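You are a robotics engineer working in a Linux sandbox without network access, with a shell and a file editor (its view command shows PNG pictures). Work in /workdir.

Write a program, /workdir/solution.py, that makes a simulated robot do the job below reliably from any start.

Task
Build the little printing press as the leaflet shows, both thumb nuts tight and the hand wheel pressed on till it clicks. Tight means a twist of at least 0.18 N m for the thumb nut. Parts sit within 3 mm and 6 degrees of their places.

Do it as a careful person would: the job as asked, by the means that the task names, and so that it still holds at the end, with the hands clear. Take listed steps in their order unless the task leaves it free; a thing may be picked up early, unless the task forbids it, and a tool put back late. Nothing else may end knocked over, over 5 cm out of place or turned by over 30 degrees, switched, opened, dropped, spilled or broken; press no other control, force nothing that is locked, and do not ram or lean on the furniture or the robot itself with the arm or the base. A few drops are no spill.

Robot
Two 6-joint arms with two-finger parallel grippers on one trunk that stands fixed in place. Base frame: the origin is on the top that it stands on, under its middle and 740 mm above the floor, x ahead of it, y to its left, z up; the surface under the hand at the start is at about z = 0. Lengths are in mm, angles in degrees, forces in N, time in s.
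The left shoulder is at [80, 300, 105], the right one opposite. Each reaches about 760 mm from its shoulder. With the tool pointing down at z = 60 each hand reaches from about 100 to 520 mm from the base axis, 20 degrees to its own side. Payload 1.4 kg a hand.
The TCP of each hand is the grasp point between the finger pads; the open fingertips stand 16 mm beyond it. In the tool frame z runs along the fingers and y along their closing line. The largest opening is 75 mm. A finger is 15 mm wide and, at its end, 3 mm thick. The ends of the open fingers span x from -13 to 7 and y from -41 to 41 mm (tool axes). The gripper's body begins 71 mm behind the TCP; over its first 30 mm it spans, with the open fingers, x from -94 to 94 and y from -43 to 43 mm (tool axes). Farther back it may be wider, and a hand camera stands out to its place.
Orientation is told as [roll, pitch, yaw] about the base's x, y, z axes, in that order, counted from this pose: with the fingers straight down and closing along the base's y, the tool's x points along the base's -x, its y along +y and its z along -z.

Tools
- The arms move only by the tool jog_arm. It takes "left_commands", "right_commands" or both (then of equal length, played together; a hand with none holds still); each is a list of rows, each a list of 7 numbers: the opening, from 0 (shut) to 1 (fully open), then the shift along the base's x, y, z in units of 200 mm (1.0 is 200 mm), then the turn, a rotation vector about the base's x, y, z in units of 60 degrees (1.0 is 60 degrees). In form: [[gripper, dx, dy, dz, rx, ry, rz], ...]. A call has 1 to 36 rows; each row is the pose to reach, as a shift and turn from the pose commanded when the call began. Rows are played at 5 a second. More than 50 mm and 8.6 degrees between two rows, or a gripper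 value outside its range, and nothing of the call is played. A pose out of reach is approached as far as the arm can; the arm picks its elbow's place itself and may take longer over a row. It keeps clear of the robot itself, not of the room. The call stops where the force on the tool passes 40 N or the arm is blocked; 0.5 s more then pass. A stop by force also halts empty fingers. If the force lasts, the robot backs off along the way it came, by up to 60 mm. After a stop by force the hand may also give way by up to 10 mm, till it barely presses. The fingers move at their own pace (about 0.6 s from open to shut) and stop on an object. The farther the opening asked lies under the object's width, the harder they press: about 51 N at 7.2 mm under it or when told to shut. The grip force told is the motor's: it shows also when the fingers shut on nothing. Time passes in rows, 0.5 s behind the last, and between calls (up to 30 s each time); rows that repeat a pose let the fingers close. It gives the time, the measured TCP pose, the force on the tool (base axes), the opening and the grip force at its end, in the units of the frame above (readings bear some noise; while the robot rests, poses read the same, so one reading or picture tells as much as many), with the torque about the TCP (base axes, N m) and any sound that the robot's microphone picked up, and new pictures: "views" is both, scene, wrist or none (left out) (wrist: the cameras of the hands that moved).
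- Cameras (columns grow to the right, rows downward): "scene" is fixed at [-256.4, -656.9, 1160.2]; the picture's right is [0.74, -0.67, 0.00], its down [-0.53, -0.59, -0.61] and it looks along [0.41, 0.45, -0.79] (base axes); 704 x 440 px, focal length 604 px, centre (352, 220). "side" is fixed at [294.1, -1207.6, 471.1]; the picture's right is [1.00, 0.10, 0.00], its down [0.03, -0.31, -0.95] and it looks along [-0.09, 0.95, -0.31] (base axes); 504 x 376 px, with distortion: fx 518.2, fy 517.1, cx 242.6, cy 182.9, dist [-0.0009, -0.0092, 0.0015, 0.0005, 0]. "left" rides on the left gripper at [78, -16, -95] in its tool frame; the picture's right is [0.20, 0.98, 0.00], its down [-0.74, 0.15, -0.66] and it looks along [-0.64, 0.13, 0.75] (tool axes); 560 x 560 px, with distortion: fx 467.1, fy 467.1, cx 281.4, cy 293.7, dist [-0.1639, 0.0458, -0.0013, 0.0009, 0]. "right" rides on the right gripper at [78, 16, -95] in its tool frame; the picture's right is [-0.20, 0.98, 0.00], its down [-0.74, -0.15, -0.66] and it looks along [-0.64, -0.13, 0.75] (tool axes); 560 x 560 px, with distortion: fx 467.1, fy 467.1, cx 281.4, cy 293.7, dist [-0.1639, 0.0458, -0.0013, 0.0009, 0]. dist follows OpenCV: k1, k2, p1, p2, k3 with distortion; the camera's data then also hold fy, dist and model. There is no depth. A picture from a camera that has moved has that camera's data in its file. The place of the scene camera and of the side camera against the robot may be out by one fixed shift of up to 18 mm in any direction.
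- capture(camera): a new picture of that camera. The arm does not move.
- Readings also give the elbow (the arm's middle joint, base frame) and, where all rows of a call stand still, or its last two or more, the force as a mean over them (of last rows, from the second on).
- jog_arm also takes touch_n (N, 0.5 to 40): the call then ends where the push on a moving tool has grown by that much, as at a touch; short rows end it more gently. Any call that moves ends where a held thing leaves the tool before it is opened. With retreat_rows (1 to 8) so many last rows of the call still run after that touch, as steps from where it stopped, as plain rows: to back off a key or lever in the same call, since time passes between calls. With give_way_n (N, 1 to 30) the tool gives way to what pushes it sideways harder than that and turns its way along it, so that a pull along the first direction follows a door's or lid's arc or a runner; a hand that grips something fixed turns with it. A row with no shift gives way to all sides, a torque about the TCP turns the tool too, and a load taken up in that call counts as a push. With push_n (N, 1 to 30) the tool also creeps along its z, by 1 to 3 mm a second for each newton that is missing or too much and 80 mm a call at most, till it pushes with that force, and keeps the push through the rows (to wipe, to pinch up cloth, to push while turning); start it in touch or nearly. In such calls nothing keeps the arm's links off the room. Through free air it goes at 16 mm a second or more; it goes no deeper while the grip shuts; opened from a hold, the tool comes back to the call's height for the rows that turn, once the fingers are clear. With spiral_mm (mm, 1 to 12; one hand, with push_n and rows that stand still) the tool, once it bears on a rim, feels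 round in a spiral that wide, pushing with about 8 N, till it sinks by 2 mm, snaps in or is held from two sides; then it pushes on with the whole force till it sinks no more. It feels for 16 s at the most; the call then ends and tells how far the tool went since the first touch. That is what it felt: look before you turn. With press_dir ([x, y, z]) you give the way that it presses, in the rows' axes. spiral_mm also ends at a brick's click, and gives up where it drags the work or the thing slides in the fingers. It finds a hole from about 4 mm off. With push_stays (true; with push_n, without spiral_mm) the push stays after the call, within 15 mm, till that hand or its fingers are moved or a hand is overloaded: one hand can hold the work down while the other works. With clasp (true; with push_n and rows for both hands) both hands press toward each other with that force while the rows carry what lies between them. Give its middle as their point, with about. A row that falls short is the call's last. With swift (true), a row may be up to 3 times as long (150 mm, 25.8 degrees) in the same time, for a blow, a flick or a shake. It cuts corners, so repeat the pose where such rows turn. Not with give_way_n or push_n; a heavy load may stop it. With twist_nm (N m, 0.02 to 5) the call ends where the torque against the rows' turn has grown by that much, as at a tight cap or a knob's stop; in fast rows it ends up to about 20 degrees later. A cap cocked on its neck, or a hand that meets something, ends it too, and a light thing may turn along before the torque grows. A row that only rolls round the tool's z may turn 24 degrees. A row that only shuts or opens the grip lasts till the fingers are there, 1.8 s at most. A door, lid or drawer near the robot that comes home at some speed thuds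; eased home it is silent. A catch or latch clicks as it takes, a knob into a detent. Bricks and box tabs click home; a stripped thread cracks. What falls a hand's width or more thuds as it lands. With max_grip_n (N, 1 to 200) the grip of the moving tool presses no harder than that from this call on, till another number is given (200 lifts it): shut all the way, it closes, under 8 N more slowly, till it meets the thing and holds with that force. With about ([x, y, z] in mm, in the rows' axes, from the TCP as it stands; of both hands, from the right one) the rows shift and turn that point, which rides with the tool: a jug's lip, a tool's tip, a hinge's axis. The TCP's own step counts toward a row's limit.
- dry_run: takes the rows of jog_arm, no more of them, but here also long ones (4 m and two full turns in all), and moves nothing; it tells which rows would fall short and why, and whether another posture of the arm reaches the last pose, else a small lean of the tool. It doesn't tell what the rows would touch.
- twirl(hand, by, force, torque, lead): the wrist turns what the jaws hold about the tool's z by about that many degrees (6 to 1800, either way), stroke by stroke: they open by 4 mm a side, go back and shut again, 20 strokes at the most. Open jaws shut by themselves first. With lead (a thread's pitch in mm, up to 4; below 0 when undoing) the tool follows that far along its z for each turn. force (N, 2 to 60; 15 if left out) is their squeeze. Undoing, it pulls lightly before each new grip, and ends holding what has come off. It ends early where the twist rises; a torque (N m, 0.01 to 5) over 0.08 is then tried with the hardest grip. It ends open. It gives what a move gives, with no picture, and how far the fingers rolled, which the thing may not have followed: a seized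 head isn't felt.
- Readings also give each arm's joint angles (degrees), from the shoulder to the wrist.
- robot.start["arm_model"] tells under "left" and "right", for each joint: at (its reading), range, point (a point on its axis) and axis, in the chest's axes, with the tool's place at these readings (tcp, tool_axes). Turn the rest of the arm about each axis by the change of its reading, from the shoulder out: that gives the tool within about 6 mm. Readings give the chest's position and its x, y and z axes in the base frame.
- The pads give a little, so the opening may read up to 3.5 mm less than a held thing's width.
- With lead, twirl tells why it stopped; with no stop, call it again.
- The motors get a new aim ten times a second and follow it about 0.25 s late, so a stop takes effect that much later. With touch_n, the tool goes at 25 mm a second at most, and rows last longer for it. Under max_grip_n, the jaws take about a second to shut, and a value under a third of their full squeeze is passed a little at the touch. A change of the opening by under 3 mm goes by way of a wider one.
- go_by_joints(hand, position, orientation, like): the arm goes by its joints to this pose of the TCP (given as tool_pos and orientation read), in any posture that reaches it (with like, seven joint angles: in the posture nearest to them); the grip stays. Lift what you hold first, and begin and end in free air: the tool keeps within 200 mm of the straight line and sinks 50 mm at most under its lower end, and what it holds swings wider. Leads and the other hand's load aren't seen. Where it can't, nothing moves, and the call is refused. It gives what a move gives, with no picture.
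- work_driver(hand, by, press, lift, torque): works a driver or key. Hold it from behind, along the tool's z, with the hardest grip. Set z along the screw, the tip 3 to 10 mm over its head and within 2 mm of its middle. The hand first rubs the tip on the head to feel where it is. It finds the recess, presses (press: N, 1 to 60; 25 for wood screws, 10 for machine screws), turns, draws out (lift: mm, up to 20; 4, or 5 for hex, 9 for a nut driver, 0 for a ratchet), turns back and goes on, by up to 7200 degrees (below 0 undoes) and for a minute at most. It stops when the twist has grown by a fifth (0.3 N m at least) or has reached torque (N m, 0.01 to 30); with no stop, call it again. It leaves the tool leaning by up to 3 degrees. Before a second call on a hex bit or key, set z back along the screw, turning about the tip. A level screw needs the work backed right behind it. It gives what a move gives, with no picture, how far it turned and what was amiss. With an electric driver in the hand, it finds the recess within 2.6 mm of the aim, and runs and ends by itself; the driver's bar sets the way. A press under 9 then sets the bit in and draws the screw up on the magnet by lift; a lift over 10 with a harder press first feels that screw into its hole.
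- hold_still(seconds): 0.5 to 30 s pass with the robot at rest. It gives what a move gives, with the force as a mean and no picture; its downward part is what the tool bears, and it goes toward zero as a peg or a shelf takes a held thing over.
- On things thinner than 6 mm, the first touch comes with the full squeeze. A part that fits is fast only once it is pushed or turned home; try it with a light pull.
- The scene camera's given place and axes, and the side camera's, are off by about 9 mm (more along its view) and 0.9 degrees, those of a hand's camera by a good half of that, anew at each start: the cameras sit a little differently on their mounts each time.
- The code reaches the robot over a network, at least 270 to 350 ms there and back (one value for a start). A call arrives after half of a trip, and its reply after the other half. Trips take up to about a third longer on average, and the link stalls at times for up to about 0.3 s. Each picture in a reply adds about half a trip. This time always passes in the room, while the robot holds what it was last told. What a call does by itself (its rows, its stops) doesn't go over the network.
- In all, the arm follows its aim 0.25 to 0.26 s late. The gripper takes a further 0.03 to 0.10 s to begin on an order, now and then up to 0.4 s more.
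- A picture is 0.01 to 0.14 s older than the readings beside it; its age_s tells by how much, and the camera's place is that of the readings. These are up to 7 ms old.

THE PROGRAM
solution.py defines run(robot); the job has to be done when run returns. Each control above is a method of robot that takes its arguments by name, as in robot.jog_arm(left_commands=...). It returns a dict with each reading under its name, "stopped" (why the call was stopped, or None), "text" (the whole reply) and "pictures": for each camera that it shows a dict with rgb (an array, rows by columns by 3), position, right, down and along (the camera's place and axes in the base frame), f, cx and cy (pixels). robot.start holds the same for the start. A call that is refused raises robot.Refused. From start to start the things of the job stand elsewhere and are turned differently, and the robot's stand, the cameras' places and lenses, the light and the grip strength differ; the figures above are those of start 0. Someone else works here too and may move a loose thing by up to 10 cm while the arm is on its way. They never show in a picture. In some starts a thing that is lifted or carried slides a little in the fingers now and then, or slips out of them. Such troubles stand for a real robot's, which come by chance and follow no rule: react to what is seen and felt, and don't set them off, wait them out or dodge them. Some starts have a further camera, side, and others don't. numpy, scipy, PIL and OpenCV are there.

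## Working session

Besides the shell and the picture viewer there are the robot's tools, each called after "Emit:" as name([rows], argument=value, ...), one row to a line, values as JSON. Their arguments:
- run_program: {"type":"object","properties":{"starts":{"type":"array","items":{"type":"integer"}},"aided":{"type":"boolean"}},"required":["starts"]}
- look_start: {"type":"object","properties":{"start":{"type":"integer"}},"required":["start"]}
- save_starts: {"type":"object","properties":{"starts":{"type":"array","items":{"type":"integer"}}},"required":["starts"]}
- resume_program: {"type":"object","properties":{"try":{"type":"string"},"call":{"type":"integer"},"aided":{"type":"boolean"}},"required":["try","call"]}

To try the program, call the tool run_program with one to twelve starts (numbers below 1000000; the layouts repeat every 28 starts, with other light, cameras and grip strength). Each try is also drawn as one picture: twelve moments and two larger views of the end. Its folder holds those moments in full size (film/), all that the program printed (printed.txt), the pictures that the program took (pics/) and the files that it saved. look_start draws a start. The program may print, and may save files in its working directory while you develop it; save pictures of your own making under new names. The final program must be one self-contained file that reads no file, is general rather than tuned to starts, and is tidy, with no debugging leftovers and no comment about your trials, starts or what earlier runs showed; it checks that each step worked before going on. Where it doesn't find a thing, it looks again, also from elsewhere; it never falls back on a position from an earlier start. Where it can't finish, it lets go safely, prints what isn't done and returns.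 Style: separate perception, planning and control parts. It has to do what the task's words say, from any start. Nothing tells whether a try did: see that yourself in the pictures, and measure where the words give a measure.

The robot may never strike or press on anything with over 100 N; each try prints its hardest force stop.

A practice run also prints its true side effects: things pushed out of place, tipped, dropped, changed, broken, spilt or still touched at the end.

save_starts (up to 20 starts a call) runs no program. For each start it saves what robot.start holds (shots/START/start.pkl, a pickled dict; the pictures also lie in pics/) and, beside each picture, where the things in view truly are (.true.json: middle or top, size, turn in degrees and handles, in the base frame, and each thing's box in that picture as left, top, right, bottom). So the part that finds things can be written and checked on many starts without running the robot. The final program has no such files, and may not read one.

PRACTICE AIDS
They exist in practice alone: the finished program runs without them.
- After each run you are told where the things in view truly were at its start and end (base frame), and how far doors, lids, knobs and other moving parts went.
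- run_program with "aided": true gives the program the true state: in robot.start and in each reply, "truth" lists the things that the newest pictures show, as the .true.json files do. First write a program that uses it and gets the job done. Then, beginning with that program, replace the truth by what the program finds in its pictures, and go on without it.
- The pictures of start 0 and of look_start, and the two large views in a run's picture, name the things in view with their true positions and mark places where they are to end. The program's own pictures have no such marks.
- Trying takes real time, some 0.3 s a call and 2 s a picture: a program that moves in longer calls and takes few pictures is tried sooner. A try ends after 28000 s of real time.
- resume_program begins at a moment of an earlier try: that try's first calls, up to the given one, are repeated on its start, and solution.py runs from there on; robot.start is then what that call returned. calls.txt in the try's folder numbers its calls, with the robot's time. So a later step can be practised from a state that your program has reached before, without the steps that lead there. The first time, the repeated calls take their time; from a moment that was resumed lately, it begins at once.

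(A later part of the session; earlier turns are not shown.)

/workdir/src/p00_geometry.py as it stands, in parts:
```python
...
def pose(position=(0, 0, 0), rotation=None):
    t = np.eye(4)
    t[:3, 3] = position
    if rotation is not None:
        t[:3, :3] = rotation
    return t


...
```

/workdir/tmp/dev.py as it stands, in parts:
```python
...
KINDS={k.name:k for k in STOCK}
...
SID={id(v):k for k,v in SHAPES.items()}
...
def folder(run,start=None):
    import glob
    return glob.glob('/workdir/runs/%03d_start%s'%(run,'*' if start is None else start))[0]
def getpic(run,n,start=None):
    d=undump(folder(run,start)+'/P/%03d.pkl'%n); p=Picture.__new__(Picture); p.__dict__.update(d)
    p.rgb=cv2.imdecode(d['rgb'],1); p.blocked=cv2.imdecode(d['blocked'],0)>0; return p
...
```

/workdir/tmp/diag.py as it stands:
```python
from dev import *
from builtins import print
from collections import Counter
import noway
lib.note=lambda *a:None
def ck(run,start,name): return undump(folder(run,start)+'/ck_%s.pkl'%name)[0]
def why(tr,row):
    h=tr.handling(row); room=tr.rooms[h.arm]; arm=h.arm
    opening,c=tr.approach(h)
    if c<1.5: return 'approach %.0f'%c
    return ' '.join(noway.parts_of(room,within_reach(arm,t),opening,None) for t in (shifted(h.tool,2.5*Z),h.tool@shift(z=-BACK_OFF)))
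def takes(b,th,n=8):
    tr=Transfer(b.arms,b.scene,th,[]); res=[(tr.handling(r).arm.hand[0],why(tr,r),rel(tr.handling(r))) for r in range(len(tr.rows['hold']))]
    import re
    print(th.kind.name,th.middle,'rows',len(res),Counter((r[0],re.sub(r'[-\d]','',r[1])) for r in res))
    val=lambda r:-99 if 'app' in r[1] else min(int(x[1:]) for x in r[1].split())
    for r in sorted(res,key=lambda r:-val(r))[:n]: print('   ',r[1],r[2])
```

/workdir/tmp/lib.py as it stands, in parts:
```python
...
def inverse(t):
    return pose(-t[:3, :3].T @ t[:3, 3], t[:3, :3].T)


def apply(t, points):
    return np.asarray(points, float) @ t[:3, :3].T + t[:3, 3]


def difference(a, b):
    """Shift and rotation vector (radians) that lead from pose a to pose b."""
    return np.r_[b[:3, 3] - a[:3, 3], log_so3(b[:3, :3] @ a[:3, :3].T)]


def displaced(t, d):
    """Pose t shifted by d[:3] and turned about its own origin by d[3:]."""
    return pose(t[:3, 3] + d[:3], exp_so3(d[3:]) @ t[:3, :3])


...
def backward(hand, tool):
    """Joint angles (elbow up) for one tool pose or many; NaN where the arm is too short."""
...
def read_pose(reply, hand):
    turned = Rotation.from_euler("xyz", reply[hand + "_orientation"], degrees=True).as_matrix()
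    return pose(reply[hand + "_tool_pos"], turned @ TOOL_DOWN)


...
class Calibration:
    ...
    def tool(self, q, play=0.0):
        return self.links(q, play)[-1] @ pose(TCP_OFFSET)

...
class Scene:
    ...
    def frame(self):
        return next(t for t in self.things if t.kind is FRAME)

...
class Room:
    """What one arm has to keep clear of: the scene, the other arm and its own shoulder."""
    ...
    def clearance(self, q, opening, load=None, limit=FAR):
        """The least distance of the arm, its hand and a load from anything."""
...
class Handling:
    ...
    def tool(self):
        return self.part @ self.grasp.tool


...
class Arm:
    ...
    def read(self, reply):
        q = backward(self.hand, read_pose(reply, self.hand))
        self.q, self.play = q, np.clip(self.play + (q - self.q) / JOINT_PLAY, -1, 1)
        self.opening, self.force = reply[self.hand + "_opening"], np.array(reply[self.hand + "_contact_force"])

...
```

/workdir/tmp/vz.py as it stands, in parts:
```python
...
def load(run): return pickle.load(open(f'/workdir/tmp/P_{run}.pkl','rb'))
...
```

```bash
cd /workdir/tmp; export OMP_NUM_THREADS=1; cat > g2.py <<'E'
from diag import *
b=ck(32,169,'hand0')
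for n in range(171,195):
    p=getpic(32,n,169); a=b.arms[p.hand=='right']
    t=a.calibration.tool(p.q,p.play)
    occ=[(s,t_) for s,t_,_ in p.occluders if s is FRAME.shape]
    kinds=[SID.get(id(s),'?')[:5] for s,t_,_ in p.occluders if SID.get(id(s),'?') in KINDS]
    print(n,p.hand[0],p.call,(difference(t,p.tool)/RADIANS).round(1),'sight',p.sighting is not None,'frame',(difference(b.scene.frame.pose,occ[0][1])/RADIANS).round(1) if occ else None,kinds)
E
python3 g2.py | cut -c1-250
```

```text
171 l 883 [-0.1 -0.4  1.1 -0.2 -0.1 -0. ] sight True frame [ 0.  0.  0. -0.  0.  0.] ['frame', 'bridg', 'felt ', 'hand ', 'thumb', 'thumb', 'brass', 'brass', 'black', 'steel', 'white', 'white']
172 l 886 [ 0.3  0.2 -0.4 -0.1  0.   0.2] sight True frame [ 0.  0.  0. -0.  0.  0.] ['frame', 'bridg', 'felt ', 'hand ', 'thumb', 'thumb', 'brass', 'brass', 'black', 'steel', 'white', 'white']
173 l 888 [ 0.2 -0.1 -0.3 -0.   0.  -0. ] sight True frame [-0.7 -0.1 -0.2  0.1  0.4  0.5] ['frame', 'bridg', 'hand ', 'thumb', 'thumb', 'brass', 'brass', 'bed', 'black', 'steel', 'white', 'white']
174 l 890 [ 0.4  0.3 -0.1 -0.  -0.1  0.2] sight True frame [-0.7 -0.1 -0.2  0.1  0.4  0.5] ['frame', 'bridg', 'hand ', 'thumb', 'thumb', 'brass', 'brass', 'bed', 'black', 'steel', 'white', 'white']
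175 l 893 [ 0.1  0.  -0.3  0.   0.   0. ] sight True frame [-0.7 -0.1 -0.2  0.1  0.4  0.5] ['frame', 'bridg', 'hand ', 'thumb', 'thumb', 'brass', 'brass', 'bed', 'black', 'steel', 'white', 'white']
176 l 897 [ 0.3 -0.  -0.3 -0.  -0.1  0.1] sight True frame [-1.7 -0.2 -1.5 -0.1  0.6  0.4] ['frame', 'bridg', 'felt ', 'hand ', 'thumb', 'thumb', 'brass', 'brass', 'bed', 'black', 'steel', 'white', 'white']
177 l 905 [ 0.1 -0.1 -0.3 -0.  -0.   0. ] sight False frame [-1.7 -0.2 -1.5 -0.1  0.6  0.4] ['felt ', 'frame', 'bridg', 'hand ', 'thumb', 'thumb', 'brass', 'brass', 'bed', 'black', 'steel', 'white', 'white']
178 l 911 [ 0.1 -0.  -0.3 -0.  -0.   0. ] sight False frame [-1.7 -0.2 -1.5 -0.1  0.6  0.4] ['felt ', 'frame', 'bridg', 'hand ', 'thumb', 'thumb', 'brass', 'brass', 'bed', 'black', 'steel', 'white', 'white']
179 l 917 [-0.8 -0.7 -0.6 -0.1  0.1 -0. ] sight True frame [-1.7 -0.2 -1.5 -0.1  0.6  0.4] ['felt ', 'frame', 'bridg', 'hand ', 'thumb', 'thumb', 'brass', 'brass', 'bed', 'black', 'steel', 'white', 'white']
180 l 923 [ 0.1 -0.1 -0.3 -0.  -0.   0. ] sight False frame [-1.7 -0.2 -1.5 -0.1  0.6  0.4] ['felt ', 'frame', 'bridg', 'hand ', 'thumb', 'thumb', 'brass', 'brass', 'bed', 'black', 'steel', 'white', 'white']
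181 l 934 [-0.1  0.2 -0.4 -0.  -0.   0.1] sight True frame [-2.4 -2.5 -1.9 -0.3  1.1  0.3] ['frame', 'bridg', 'hand ', 'thumb', 'thumb', 'brass', 'brass', 'bed', 'black', 'steel', 'white', 'white']
182 l 937 [-0.7 -0.4 -0.1  0.  -0.  -0. ] sight True frame [-2.4 -2.5 -1.9 -0.3  1.1  0.3] ['frame', 'bridg', 'hand ', 'thumb', 'brass', 'brass', 'bed', 'black', 'steel', 'white', 'white']
183 l 939 [ 0.1 -0.1 -0.1 -0.  -0.   0. ] sight True frame [-2.4 -2.5 -1.9 -0.3  1.1  0.3] ['frame', 'bridg', 'hand ', 'thumb', 'thumb', 'brass', 'brass', 'bed', 'black', 'steel', 'white', 'white']
184 l 942 [ 0.1 -0.2 -0.1 -0.  -0.   0. ] sight True frame [-2.4 -2.5 -1.9 -0.3  1.1  0.3] ['frame', 'bridg', 'hand ', 'thumb', 'thumb', 'brass', 'brass', 'bed', 'black', 'steel', 'white', 'white']
185 l 946 [ 0.4 -0.2 -0.7 -0.  -0.   0. ] sight True frame [-2.4 -2.5 -1.9 -0.3  1.1  0.3] ['frame', 'bridg', 'felt ', 'hand ', 'thumb', 'thumb', 'brass', 'brass', 'bed', 'black', 'steel', 'white', 'white']
186 l 954 [ 0.  -0.1 -0.4 -0.  -0.   0. ] sight False frame [-2.4 -2.5 -1.9 -0.3  1.1  0.3] ['felt ', 'frame', 'bridg', 'hand ', 'thumb', 'thumb', 'brass', 'brass', 'bed', 'black', 'steel', 'white', 'white']
187 l 960 [ 0.5  1.6  0.1  0.2 -0.2  0. ] sight True frame [-2.4 -2.5 -1.9 -0.3  1.1  0.3] ['felt ', 'frame', 'bridg', 'hand ', 'thumb', 'thumb', 'brass', 'brass', 'bed', 'black', 'steel', 'white', 'white']
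188 l 966 [ 0.8  1.3  0.2  0.3 -0.2 -0.1] sight True frame [-2.4 -2.5 -1.9 -0.3  1.1  0.3] ['felt ', 'frame', 'bridg', 'hand ', 'thumb', 'thumb', 'brass', 'brass', 'bed', 'black', 'steel', 'white', 'white']
189 l 972 [ 0.  -0.1 -0.1 -0.  -0.1  0. ] sight True frame [-2.4 -2.5 -1.9 -0.3  1.1  0.3] ['frame', 'bridg', 'hand ', 'thumb', 'thumb', 'brass', 'brass', 'bed', 'black', 'steel', 'white', 'white']
190 l 975 [ 0.1 -0.4 -0.2 -0.1 -0.   0. ] sight True frame [-2.4 -2.5 -1.9 -0.3  1.1  0.3] ['frame', 'bridg', 'hand ', 'thumb', 'thumb', 'brass', 'brass', 'bed', 'black', 'steel', 'white', 'white']
191 r 979 [ 0.  0. -0. -0.  0. -0.] sight False frame [-2.9 -1.2 -2.  -0.4  1.3 -0.8] ['frame', 'bridg', 'felt ', 'hand ', 'thumb', 'thumb', 'brass', 'brass', 'bed', 'black', 'steel', 'white', 'white']
192 l 991 [ 0.2 -0.2  0.4 -0.1 -0.1  0.1] sight True frame [-2.9 -1.2 -2.  -0.4  1.3 -0.8] ['frame', 'bridg', 'hand ', 'thumb', 'brass', 'brass', 'bed', 'black', 'steel', 'white', 'white']
193 l 993 [ 0.1 -0.  -0.1 -0.  -0.   0. ] sight True frame [-2.9 -1.2 -2.  -0.4  1.3 -0.8] ['frame', 'bridg', 'hand ', 'thumb', 'thumb', 'brass', 'brass', 'bed', 'black', 'steel', 'white', 'white']
194 l 996 [ 0.  -0.  -0.1 -0.  -0.1  0. ] sight False frame [-2.9 -1.2 -2.  -0.4  1.3 -0.8] ['frame', 'bridg', 'hand ', 'thumb', 'thumb', 'brass', 'brass', 'bed', 'black', 'steel', 'white', 'white']
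```

```bash
cd /workdir/tmp; export OMP_NUM_THREADS=1; cat > g3.py <<'E'
from diag import *
b=ck(32,169,'hand0'); log={n:(name,k,rep) for n,name,k,rep in pickle.load(open(folder(32,169)+'/log.pkl','rb'))}
L=b.arms[0]
for n in (191,192,193,194):
    p=getpic(32,n,169); F=[t for s,t,_ in p.occluders if s is FRAME.shape][0]
    print(n,[(SID.get(id(s))[:5],apply(inverse(F)@t,s.middle).round()) for s,t,_ in p.occluders if SID.get(id(s)) in KINDS and SID.get(id(s))[:4] in ('brid','thum','felt')])
for a in b.arms: a.read(log[989][2])
t0=read_pose(log[989][2],'left'); row=np.array(log[990][1]['left_commands'][-1][1:])*ROW_UNITS
goal=backward('left',displaced(t0,row)); print(np.degrees(goal).round(),(inverse(b.scene.frame.pose)@L.calibration.tool(goal))[:3,3], Room(L,b.scene).clearance(goal,75))
for n in range(966,980):
    name,k,rep=log[n]
    if 'left_commands' in k: print(n,len(k['left_commands']),(np.array(k['left_commands'][-1])*[75,200,200,200,60,60,60]).round(1),rep['left_tool_pos'],rep['left_orientation'],rep['stopped'])
E
python3 g3.py | cut -c1-250
```

```text
191 [('bridg', array([10., 13., 65.])), ('felt ', array([ 7., 11., 41.])), ('thumb', array([-18.,  41.,  70.])), ('thumb', array([ 41., -15.,  73.]))]
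192 [('bridg', array([10., 13., 65.])), ('thumb', array([-18.,  41.,  70.]))]
193 [('bridg', array([10., 13., 65.])), ('thumb', array([-18.,  41.,  70.])), ('thumb', array([ 41., -15.,  73.]))]
194 [('bridg', array([10., 13., 65.])), ('thumb', array([-18.,  41.,  70.])), ('thumb', array([ 41., -15.,  73.]))]
[-29. -11. 113.  81.  14. -91.] [  4.77  14.22 138.23] -4.484063130426875
967 5 [ 0.  -0.5 -0.1  0.4  0.5  0.2 -0.5] [206.5, 94.5, 91.5] [-3.2, 22.2, -90.8] None
968 3 [74.  0.  0.  0.  0.  0.  0.] [204.1, 93.8, 92.2] [-4.0, 22.0, -90.9] None
969 14 [74.  -4.4  0.4 44.6 -6.6 -5.4  1.1] [204.8, 81.2, 125.9] [2.4, 12.5, -88.6] None
970 18 [ 74.   -8.2  87.4  19.   -4.6 -12.7 -74.7] [196.2, 167.9, 147.1] [15.5, 15.1, -160.4] None
971 3 [75.  0.  0.  0.  0.  0.  0.] [196.2, 167.9, 147.1] [15.4, 15.1, -160.5] None
973 25 [ 75.  -64.    6.6  12.9 -41.7  36.5 146.7] [134.2, 176.0, 157.7] [-13.9, -12.6, -6.6] None
974 13 [ 75.   30.8 -34.9  40.1 -16.5  22.6  65.6] [164.3, 140.7, 198.4] [-18.3, 13.2, 60.3] None
977 15 [ 75.   82.6 228.   49.3  49.2 -29.  -32.9] [245.9, 367.4, 248.8] [-0.4, -39.6, 20.3] None
```

```bash
cd /workdir/tmp; export OMP_NUM_THREADS=1; cat > g4.py <<'E'
from diag import *
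for st in (181,182,183,186,188,189,173,169,172,174,176,177):
    out=[]
    for name in ('white1','bridge0','thumb1','hand0'):
        R=ck(32,st,name).scene.frame.pose[:3,:3]; out.append('%.0e'%np.abs(R.T@R-np.eye(3)).max())
    import glob
    n=len(glob.glob(folder(32,st)+'/P/*.pkl'))
    for k in range(n-1,0,-1):
        F=[t for s,t,_ in getpic(32,k,st).occluders if s is FRAME.shape]
        if F: R=F[0][:3,:3]; out.append('last %.0e'%np.abs(R.T@R-np.eye(3)).max()); break
    print(st,*out)
E
python3 g4.py; cat ../src/p00_geometry.py; cat ../src/p40_fitting.py
```

```text
181 8e-12 2e-10 2e-08 5e-08 last 5e-07
182 2e-11 1e-09 1e-07 3e-07 last 3e-06
183 2e-11 6e-09 5e-07 4e-06 last 4e-05
186 6e-11 2e-09 3e-06 1e-05 last 9e-05
188 2e-10 5e-09 4e-07 4e-07 last 1e-05
189 5e-12 1e-10 1e-08 3e-08 last 3e-06
173 1e-11 4e-10 3e-08 9e-08 last 3e-07
169 1e-07 4e-06 3e-04 9e-04 last 5e-01
172 2e-09 5e-08 4e-06 1e-05 last 4e-05
174 6e-12 5e-10 4e-08 1e-07 last 4e-07
176 6e-10 4e-07 3e-05 1e-04 last 2e-01
177 7e-12 2e-10 1e-08 4e-08 last 1e-05
"""Builds the little printing press with a two-armed robot.

The file has three parts. PERCEPTION places each hand camera against the grid of
the work board and fits solid models of the parts to the pictures. PLANNING
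chooses grasps, viewpoints and paths. CONTROL moves the arms and carries out the
leaflet's steps, checking each one. Lengths are in mm; poses are 4 x 4 matrices.
"""
import itertools
from collections import Counter
from contextlib import contextmanager, suppress
from copy import copy
from dataclasses import dataclass, field, replace
from functools import cached_property, lru_cache

import cv2
import numpy as np
from scipy import ndimage
from scipy.spatial import ConvexHull, cKDTree
from scipy.spatial.transform import Rotation

# =============================================================================
# Geometry
# =============================================================================

X, Y, Z = np.eye(3)


def unit(v):
    v = np.asarray(v, float)
    return v / np.maximum(np.linalg.norm(v, axis=-1, keepdims=True), 1e-12)


def exp_so3(v):
    return cv2.Rodrigues(np.asarray(v, float))[0]


def log_so3(r):
    return Rotation.from_matrix(r).as_rotvec()


def nearest_rotation(m):
    u, _, vt = np.linalg.svd(m)
    return u @ vt


def pose(position=(0, 0, 0), rotation=None):
    t = np.eye(4)
    t[:3, 3] = position
    if rotation is not None:
        t[:3, :3] = rotation
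    return t


def shift(x=0.0, y=0.0, z=0.0):
    return pose((x, y, z))


def turn(axis, degrees):
    return pose(rotation=exp_so3(unit(axis) * np.radians(degrees)))


def twist(v):
    """The pose made of a shift v[:3] and a rotation vector v[3:] (radians)."""
    return pose(v[:3], exp_so3(v[3:]))


def inverse(t):
    return pose(-t[:3, :3].T @ t[:3, 3], t[:3, :3].T)


def apply(t, points):
    return np.asarray(points, float) @ t[:3, :3].T + t[:3, 3]


def difference(a, b):
    """Shift and rotation vector (radians) that lead from pose a to pose b."""
    return np.r_[b[:3, 3] - a[:3, 3], log_so3(b[:3, :3] @ a[:3, :3].T)]


def displaced(t, d):
    """Pose t shifted by d[:3] and turned about its own origin by d[3:]."""
    return pose(t[:3, 3] + d[:3], exp_so3(d[3:]) @ t[:3, :3])


def gap(a, b):
    """Distance (mm) and angle (degrees) between two poses."""
    d = difference(a, b)
    return float(np.linalg.norm(d[:3])), float(np.degrees(np.linalg.norm(d[3:])))


def between(a, b, u):
    return displaced(a, difference(a, b) * u)


def angle_between(a, b):
    return float(np.degrees(np.arccos(np.clip(unit(a) @ unit(b), -1, 1))))


def swing(a, b):
    """The smallest rotation that takes direction a to direction b."""
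    a, b = unit(a), unit(b)
    axis = np.cross(a, b)
    if np.linalg.norm(axis) < 1e-9:
        return np.eye(3) if a @ b > 0 else exp_so3(np.pi * unit(np.cross(a, X if abs(a[0]) < 0.9 else Y)))
    return exp_so3(unit(axis) * np.arccos(np.clip(a @ b, -1, 1)))


def heading(t):
    return float(np.degrees(np.arctan2(t[1, 0], t[0, 0])))


def wrap(angle, period=360.0):
    return (angle + period / 2) % period - period / 2
# =============================================================================
# PERCEPTION: fitting solid models to the edges in pictures
# =============================================================================

@dataclass
class Outline:
    """The points of a model's edges that a picture should show."""
    points: np.ndarray
    pixels: np.ndarray
    normal: np.ndarray
    slopes: np.ndarray
    contour: np.ndarray


def outline(shape, t, picture, creases=True):
    """The visible edge points of a shape at pose t, and how its shift and turn move them across the edge."""
    eye = apply(inverse(t), picture.pose[:3, 3])
    view = unit(eye - shape.points)
    f1, f2, along = ((view * v).sum(1) for v in (shape.n1, shape.n2, shape.tangent))
    facing = (f1 * f2 < 0) | (shape.crease & creases & (np.minimum(f1, f2) > 0))
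    chosen = np.flatnonzero(facing & (np.abs(along) < 0.97))
    points, tangent, n1, n2 = shape.points[chosen], shape.tangent[chosen], shape.n1[chosen], shape.n2[chosen]
    view, contour = view[chosen], (f1 * f2 < 0)[chosen]
    across = unit(np.cross(tangent, view))
    across *= np.where((across * (n1 + n2)).sum(1) < 0, -1.0, 1.0)[:, None]
    rounded = np.where(contour[:, None], across, unit(n1 + n2)) - (n1 + n2) / (1 + (n1 * n2).sum(1))[:, None]
    world = apply(t, points + shape.bevel[chosen, None] * rounded)
    across, tangent = across @ t[:3, :3].T, tangent @ t[:3, :3].T
    pixels, ahead, aside = picture.project(np.stack([world, world + 0.1 * tangent, world + 0.1 * across]))
    normal = unit((ahead - pixels) @ [[0, 1], [-1, 0]])
    scale = ((aside - pixels) * normal).sum(1) * 10
    normal, scale = normal * np.sign(scale)[:, None], np.abs(scale)
    keep = np.flatnonzero(picture.frames(pixels, 4))
    keep = keep[~shape.hides(eye, points[keep], -0.15)]
    keep = keep[~picture.hides(world[keep], but=(shape, t))]
    slopes = np.c_[across, np.cross(world - t[:3, 3], across)] * scale[:, None]
    return Outline(world[keep], pixels[keep], normal[keep], slopes[keep], contour[keep])


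def edge_peaks(picture, line, reach):
    """The three clearest edges across each outline point: their offsets (pixels) and strengths (0 to 1)."""
    step = 0.5 if reach < 5 else 1.0
    offsets = np.arange(-reach - 1.5 * step, reach + 2 * step, step)
    across = line.pixels[:, None] + offsets[:, None] * line.normal[:, None]
    along = (line.normal @ [[0, 1], [-1, 0]])[:, None]
    profile = sum(sample(picture.smooth, across + d * along) for d in (-1.5, 0, 1.5)) / 3
    change = np.diff(profile, axis=1) / step
    grey = change.mean(2, keepdims=True)
    level = profile.mean((1, 2))[:, None] + 20
    strength = np.sqrt(grey[..., 0] ** 2 + 3 * ((change - grey) ** 2).sum(2)) / level
    before, here, after = strength[:, :-2], strength[:, 1:-1], strength[:, 2:]
    place = (offsets[1:-2] + step / 2) + step * (after - before) / np.maximum(2 * (2 * here - before - after), 1e-9)
    clear = np.where((here > before) & (here >= after), np.maximum(here - 0.008, 0), 0)
    best = np.argsort(-clear, axis=1)[:, :3]
    clear = np.take_along_axis(clear, best, 1)
    worth = clear / (clear + 0.015) * np.sqrt(clear / (clear[:, :1] + 1e-9))
    return np.where(clear > 0, np.take_along_axis(place, best, 1), 0.0), worth


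@dataclass
class Fit:
    """A fitted pose, the share of its outline that the pictures bear out, and how many outline points they show."""
    pose: np.ndarray
    score: float = 0.0
    support: int = 0
    in_doubt: bool = False


def belief(spread, frame=np.eye(4)):
    """The information of standard deviations (mm, degrees) along and about the axes of a frame."""
    axes = np.kron(np.eye(2), frame[:3, :3])
    return axes @ np.diag((np.asarray(spread, float) * RADIANS) ** -2.0) @ axes.T


def fit_shape(shape, guess, pictures, prior, reaches=(10, 6, 3, 2), expected=None):
    """Fits a shape's pose to the pictures; the prior is about the expected pose, else about the guess."""
    expected = guess if expected is None else expected
    t, result = guess, Fit(guess)
    for reach in reaches:
        lines = [(p, outline(shape, t, p)) for p in pictures]
        lines = [(p, line) for p, line in lines if len(line.points) > 3]
        if sum(len(line.points) for _, line in lines) < 16:
            return Fit(guess)
        offsets, worth = (np.vstack(a) for a in zip(*[edge_peaks(p, line, reach) for p, line in lines]))
        slopes = np.vstack([line.slopes for _, line in lines])
        trust = np.concatenate([np.where(line.contour, 1.0, 0.4) for _, line in lines])
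        density = min(1.0, 150 * len(lines) / len(slopes))
        step, pull = np.zeros(6), prior @ difference(t, expected)
        for width in reach * np.array([0.8, 0.6, 0.45, 0.35, 0.3]):
            miss = offsets - (slopes @ step)[:, None]
            chance = worth * np.exp(-0.5 * (miss / width) ** 2)
            chance *= (trust / (chance.sum(1) + 0.25))[:, None] * density / (0.3 + width) ** 2
            information = (slopes.T * chance.sum(1)) @ slopes + prior
            step = np.linalg.solve(information, slopes.T @ (chance * offsets).sum(1) + pull)
        t = displaced(t, step)
        borne = (worth * np.exp(-0.5 * ((offsets - (slopes @ step)[:, None]) / 0.9) ** 2)).max(1)
        result = Fit(t, float(borne @ trust / trust.sum()), len(slopes))
    return result


def fit_around(shape, expected, pictures, prior, enough=0.62):
    """Fits from the expected pose and, unless that is borne out well, from starts spread around it."""
    best = fit_shape(shape, expected, pictures, prior)
    if best.score < enough:
        units = RADIANS * np.repeat([1, 2.5], 3)
        values, axes = np.linalg.eigh(np.linalg.inv(prior) / np.outer(units, units))
        for k, times in itertools.product((-1, -2, -3), (1.3, -1.3)):
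            step = times * np.sqrt(values[k]) * axes[:, k] * units
            fit = fit_shape(shape, displaced(expected, step), pictures, prior, (14, 8, 4, 2), expected)
            best = fit if fit.score > best.score + 0.02 else best
    return best


def fit_unless_moved(shape, expected, pictures, narrow, wide, enough=0.62):
    """Fits with a narrow prior, and with a wide one if that fails and the wide one does clearly better."""
    fit = fit_around(shape, expected, pictures, narrow, enough)
    moved = fit_around(shape, expected, pictures, wide) if fit.score < 0.5 else fit
    return moved if moved.score > fit.score + 0.08 else fit
```

```bash
cd /workdir/tmp; export OMP_NUM_THREADS=1
for s in 181 182 183 186 188 189 173 169 172 174 176 177; do echo "== $s: $(sed -n '/BEGIN hand0/,/DONE hand0/p' ../runs/032_start$s/dev.txt | grep -E ' press | release |sits|DONE' | tail -5 | sed -E 's/^\[[^]]*\] +(p[0-9]+ )?//' | tr '\n' '|' | cut -c1-260)"; done; python3 - <<'E'
import pickle,numpy as np
T=pickle.load(open('T.pkl','rb'))
print(sorted({(round(t['centre'][2],1),t.get('tilt')) for k in range(28) for t in T[k] if 'frame' in t['name']}))
E
grep -n "FRAME_STILL\b.*=\|^FRAME_\|^IN_HAND\|^SLID\|^WELL_SEEN\|^FOUND\|^ENOUGH" ../src/p55_finding.py; cat f4.py; python3 f4.py | tail -14 | cut -c1-200
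```

```text
== 181: press 2.0 -1.01 [0.  1.9 0.7] []|press 4.0 -2.38 [0.  2.3 0.6] ['snap']|release -0.39 [ 0.   1.4 -0.1]|sits [-1.4 -0.1  0.2] 0.34|DONE hand0 [-2.   0.7  0. ] rss 415|
== 182: press 2.0 -1.77 [ 0. -3. -1.] []|press 4.0 -3.23 [ 0.  -3.1 -1. ] ['snap']|release -1.62 [ 0.  -2.3 -2.3]|sits [-1.5 -1.5 -1.9] 0.77|DONE hand0 [-1.6 -0.5  0. ] rss 420|
== 183: press 2.0 -1.81 [0.  0.2 0.1] []|press 4.0 -3.7 [ 0.  -0.   0.2] ['snap']|release -1.36 [0.  0.1 0.5]|sits [ 1.2 -0.1 -0.3] 0.5|DONE hand0 [ 2.2 -0.5  0. ] rss 425|
== 186: press 2.0 -2.65 [0.  0.2 0.6] []|press 4.0 -3.95 [0.  1.  1.2] ['snap']|release -2.46 [0.  0.8 0.9]|sits [-1.2  0.7 -0.5] 0.45|DONE hand0 [-0.9  0.9 -0. ] rss 413|
== 188: press 2.0 -2.81 [ 0.   0.  -1.1] ['snap']|release -0.44 [ 0.  -0.2 -0.9]|sits [-2.2 -0.5 -0. ] 0.13|DONE hand0 [-2.2 -0.4  0. ] rss 420|
== 189: press 2.0 -1.75 [ 0.  -1.1  1.4] []|press 4.0 -3.35 [ 0.  -0.9  1.5] ['snap']|release -2.39 [ 0.  -0.6  1.1]|sits [0.8 1.6 0.1] 0.97|DONE hand0 [-2.8 -1.   0. ] rss 475|
== 173: press 2.0 -1.36 [ 0.   0.9 -0.5] []|press 4.0 -2.55 [0.  0.5 0.3] ['snap']|release -1.35 [ 0.   0.7 -0.3]|sits [-1.6  0.1 -0.2] 0.61|DONE hand0 [-1.4  0.  -0. ] rss 414|
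== 169: press 2.0 -1.07 [ 0.   0.3 -3. ] []|press 4.0 -2.43 [ 0.   0.5 -3. ] ['snap']|release -0.87 [ 0.  -0.2 -3. ]|sits [-2.5 -0.8 -0.5] 0.48|DONE hand0 [-2.  -0.7  0. ] rss 432|
== 172: press 2.0 -1.3 [ 0.   1.  -0.8] []|press 4.0 -3.62 [ 0.   1.7 -1.5] ['snap']|release -0.77 [ 0.   0.9 -1.6]|sits [-1.7  1.  -0.2] 0.31|DONE hand0 [-2.6  1.   0. ] rss 421|
== 174: press 2.0 -1.45 [ 0.  -1.7  1.3] []|press 4.0 -3.0 [ 0.  -1.1  1.3] ['snap']|release -1.13 [ 0.  -1.4  1.1]|sits [-1.2 -1.1 -0.1] 0.27|DONE hand0 [-1.6 -0.1  0. ] rss 419|
== 176: press 2.0 -2.26 [ 0.   0.4 -2.2] []|press 4.0 -3.87 [ 0.   0.7 -1.5] ['snap']|release -2.72 [ 0.  -0.1 -2.9]|sits [-2.  -0.8 -0.1] 0.29|DONE hand0 [-1.5 -0.1  0. ] rss 435|
== 177: press 2.0 -3.62 [0.  1.4 0.8] []|press 4.0 -5.93 [0.  1.  0.2] ['snap']|release -3.33 [0.  0.8 0.1]|sits [-2.1  0.2 -0.4] 0.1|DONE hand0 [-2.3 -0.7  0. ] rss 409|
[(73.0, 0)]
10:FOUND, WELL_SEEN, SURELY_FOUND = 0.4, 0.42, 0.6     # scores of fits
11:ENOUGH_OF_FRAME, MUCH_OF_FRAME = 60, 150            # outline points
13:IN_HAND, SLID_IN_HAND = (1.5, 0.4, 1.0, 0.7, 3.0, 0.7), (6.0, 0.6, 5.0, 1.5, 12.0, 1.5)
14:FRAME_STILL, FRAME_PUSHED = (1, 1, 0.5, 0.15, 0.15, 0.5), (5, 5, 0.5, 0.15, 0.15, 3)
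import sys,re,glob; sys.path.insert(0,'/workdir/tmp')
from diag import *
from builtins import print
for f in sorted(glob.glob('/workdir/runs/03[12]_*')+glob.glob('/workdir/runs/029_*')):
    txt=open(f+'/dev.txt').read()
    if 'DONE hand0' not in txt: continue
    log=pickle.load(open(f+'/log.pkl','rb'))
    call=lambda s:int(re.search(r'\[(\d+) [^\n]*'+s,txt)[1])
    def tr(a,b,kind):
        vs=[]
        for n,name,k,rep in log:
            if a<=n<=b and 'truth' in rep:
                T=truth_things(rep['truth']); raws=[t for t in rep['truth'] if t['name'] in NAMES]
                F=[t for t in T if t.kind is FRAME]
                if F: vs+=[apply(inverse(F[0].pose),raw['centre'])-apply(t.kind.seats[0],t.kind.middle) for t,raw in zip(T,raws) if t.kind is kind]
        return np.mean(vs,0)[:2] if vs else np.full(2,np.nan)
    a,h0,h1=call('BEGIN bridge0'),call('BEGIN hand0'),call('DONE hand0')
    rv=re.findall(r'review felt pad \[([^\]]*)\]',txt); rv=[np.array(r.split(),float) for r in rv]
    tail=txt.split('DONE hand0')[1]
    fm=lambda v:'%5.1f %4.1f'%(v[0],v[1])
    print(f.split('/')[-1][1:].replace('start',''),'\tseen1',fm(rv[0]) if rv else '','| pad',fm(tr(a,a+10,PAD)),'>',fm(tr(h0-8,h0,PAD)),'>',fm(tr(h1-3,h1+6,PAD)),'seen2',fm(rv[-1]) if len(rv)>1 else '',rv[-1][2] if len(rv)>1 else '','| blk %.1f %.1f'%(tr(h0-8,h0,BLACK)[0],tr(h1-3,h1+6,BLACK)[0]),'| bed',fm(tr(h1-3,h1+6,BED)),'nudges',tail.count('nudge'))
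31_150 	seen1  -0.8  0.7 | pad   0.0  0.0 >  -1.3  0.4 >  -2.2 -0.0 seen2  -2.1  0.2 0.1 | blk -1.5 -1.9 | bed   0.0  0.0 nudges 1
31_156 	seen1   0.3 -0.3 | pad   0.1 -1.0 >  -0.9 -1.1 >   1.1 -0.9 seen2   0.8 -0.2 0.3 | blk -1.9 2.0 | bed  -0.9 -1.1 nudges 0
32_169 	seen1   0.8  0.1 | pad   1.0  0.0 >   0.0 -1.0 >   1.0  1.0 seen2   4.5  0.5 -1.6 | blk -2.0 -1.0 | bed   0.0  0.0 nudges 4
32_172 	seen1   1.2 -0.2 | pad   1.3 -0.5 >   1.3 -0.4 >   0.0  0.0 seen2   0.8 -0.5 -0.4 | blk -0.2 -2.4 | bed  -0.5  0.9 nudges 0
32_173 	seen1   1.0 -0.1 | pad   1.0 -0.1 >   0.1 -0.0 >   0.0  0.0 seen2   0.3 -0.4 -0.1 | blk -0.7 -0.8 | bed   0.0  0.0 nudges 0
32_174 	seen1   1.9  0.3 | pad  -0.3 -0.9 >   0.0 -0.0 >   0.0 -0.0 seen2   0.3  0.3 0.5 | blk -1.5 -0.5 | bed  -0.9  0.3 nudges 0
32_176 	seen1   0.4 -2.1 | pad   0.0  0.0 >  -0.0  0.0 >  -1.7  1.1 seen2  -1.6 -0.6 -0.3 | blk 0.8 -1.4 | bed  -0.3  1.4 nudges 4
32_177 	seen1  -0.9 -1.1 | pad  -0.7 -1.9 >  -0.7 -1.9 >  -2.5 -1.2 seen2  -2.9 -0.8 -0.6 | blk 0.4 -1.8 | bed  -0.3 -0.9 nudges 4
32_181 	seen1  -0.6  0.8 | pad  -1.2  0.7 >  -1.0 -0.2 >  -1.2  0.7 seen2  -1.3  1.0 0.7 | blk -0.5 -1.0 | bed   0.2 -1.0 nudges 1
32_182 	seen1   0.0  0.6 | pad  -0.9  0.5 >   0.5  0.9 >  -1.8  0.9 seen2  -1.8  1.0 -0.6 | blk 1.2 -1.1 | bed   0.0  0.0 nudges 1
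32_183 	seen1  -0.7 -0.3 | pad  -1.9 -0.4 >  -0.7 -1.2 >   2.2 -0.5 seen2   1.9  0.1 -0.1 | blk -0.5 2.4 | bed   0.0  0.0 nudges 1
32_186 	seen1  -0.3 -0.3 | pad   0.0 -1.0 >   0.1 -1.0 >  -0.9 -1.1 seen2  -1.2 -0.9 -0.1 | blk -0.0 -1.0 | bed   0.0  0.0 nudges 1
32_188 	seen1  -0.1 -0.6 | pad   0.0  0.0 >  -0.2 -1.0 >  -2.1 -0.7 seen2  -2.1 -0.9 0.2 | blk 0.2 -1.9 | bed  -1.0  0.2 nudges 2
32_189 	seen1  -1.0  0.4 | pad  -1.4  0.1 >  -0.0  0.0 >  -2.8  0.1 seen2  -3.7  0.3 -1.1 | blk 1.3 -2.3 | bed   0.7  0.7 nudges 1
```

```bash
cd /workdir/tmp; export OMP_NUM_THREADS=1; for s in 032_start181 032_start182 032_start183 032_start186 032_start188 032_start189 032_start173 032_start169 032_start172 032_start174 032_start176 032_start177 031_start156; do echo "$s $(sed -n '/BEGIN hand0/,/DONE hand0/p' ../runs/$s/dev.txt | grep -E ' plan ' | tail -1 | cut -c1-170 | sed -E 's/^\[[^]]*\] +(p[0-9]+ )?//')"; done; sed -n '/BEGIN hand0/,/DONE hand0/p' ../runs/032_start183/dev.txt | tail -9 | cut -c1-150; cat f3.py
```

```text
032_start181 plan ['l tcp[191. 231.  96.] lean0 w54 q[ -2. -25. 130.  75.  -1. -79.] g[15.  0.  8.]']
032_start182 plan ['r tcp[425. 128.  95.] lean27 w54 q[ 37.  55.  40.  70. -20. 103.] g[19. -0.  6.]']
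032_start183 plan ['l tcp[423. 273.  97.] lean60 w16 q[  1. -21. 147.  -5.  14.   7.] g[16. -2. 27.]']
032_start186 plan ['r tcp[372. -35.  96.] lean25 w54 q[ 48.   9. 102.  40.  -3. -43.] g[21.  0. -7.]']
032_start188 plan ['r tcp[286.  97.  96.] lean8 w54 q[59. 41. 53. 78.  6. 50.] g[13. -0.  7.]']
032_start189 plan ['r tcp[272.  88.  95.] lean23 w54 q[ 47.  43.  59.  79. -25.  93.] g[18.  0.  5.]']
032_start173 plan ['l tcp[400. 286.  96.] lean0 w54 q[  4.  14.  95.  72.   2. -91.] g[14. -0.  8.]']
032_start169 plan ['r tcp[161. 127.  97.] lean7 w54 q[ 85.  39.  55.  81. -10. -91.] g[13. -0.  7.]']
032_start172 plan ['l tcp[457. 309.  96.] lean7 w54 q[  0.  28.  75.  74.  -9. -60.] g[14.  0.  7.]']
032_start174 plan ['l tcp[154. 222.  90.] lean30 w16 q[-14.   2. 123.  83.  16. -27.] g[16.  6. 23.]']
032_start176 plan ['r tcp[439. 115.  98.] lean16 w54 q[43. 50. 41. 70. -5. 99.] g[14.  0. 10.]']
032_start177 plan ['l tcp[425. 286.  96.] lean7 w54 q[ -3.  19.  89.  68.  -4. -22.] g[14.  0.  7.]']
031_start156 plan ['r tcp[144. 178. 106.] lean45 w16 q[87. 15. 99. 17.  0.  1.] g[16.  1. 28.]']
[935 253/2747s]  p182 frame 0.6 143 [-0.3  0.1  1.5  0.  -0.1 -0. ]
[941 254/2758s]  p182 tap [ 0.  0. -0.] 5.8 -13.3 [ 0.   0.2 -0. ]
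[943 254/2764s]  p182 press 2.0 -1.81 [0.  0.2 0.1] []
[944 254/2766s]  p182 press 4.0 -3.7 [ 0.  -0.   0.2] ['snap']
[945 254/2769s]  p182 release -1.36 [0.  0.1 0.5]
[953 256/2789s]  p184 examine hand wheel 2 0.69 387 [ 0.2  1.  -0.1 18.1 72.8 -0.2]
[955 260/2798s]  p185 examine hand wheel 3 0.61 599 [ 0.4  1.2 -0.4 18.3 72.7  0.3]
[955 260/2798s]  p185 sits [ 1.2 -0.1 -0.3] 0.5
[955 260/2798s] DONE hand0 [ 2.2 -0.5  0. ] rss 425
"""calls with tool pose in the true frame's axes, and true part offset"""
import sys,re; sys.path.insert(0,'/workdir/tmp')
from diag import *
from builtins import print
run,st,a,b_=map(int,sys.argv[1:5]); kn=sys.argv[5]
b=ck(run,st,sys.argv[6]); Fi=inverse(b.scene.frame.pose)
log=pickle.load(open(folder(run,st)+'/log.pkl','rb')); F=None
for n,name,k,rep in log:
    tr=rep.get('truth',[]); T=truth_things(tr); raws=[t for t in tr if t['name'] in NAMES]
    f=[t for t in T if t.kind is FRAME]
    if f: F=f[0].pose
    if not a<=n<=b_: continue
    v=[(apply(inverse(F),raw['centre'])-apply(t.kind.seats[0],t.kind.middle)).round(1) for t,raw in zip(T,raws) if t.kind.name.startswith(kn)]
    h=[x for x in('left','right') if x+'_commands' in k]
    if not h: print(n,name,*v); continue
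    h=h[0]; rows=np.array(k[h+'_commands']); arm=b.arms[h=='right']
    tool=Fi@arm.calibration.tool(backward(h,read_pose(rep,h)))
    print(n,h[0],len(rows),'cmd',(Fi[:3,:3]@rows[-1,1:4]*200).round(1),'tcp',tool[:3,3].round(1),'op %.1f'%rep[h+'_opening'],'F',(Fi[:3,:3]@rep[h+'_contact_force']).round(),*v,(rep['stopped'] or '')[:30])
```

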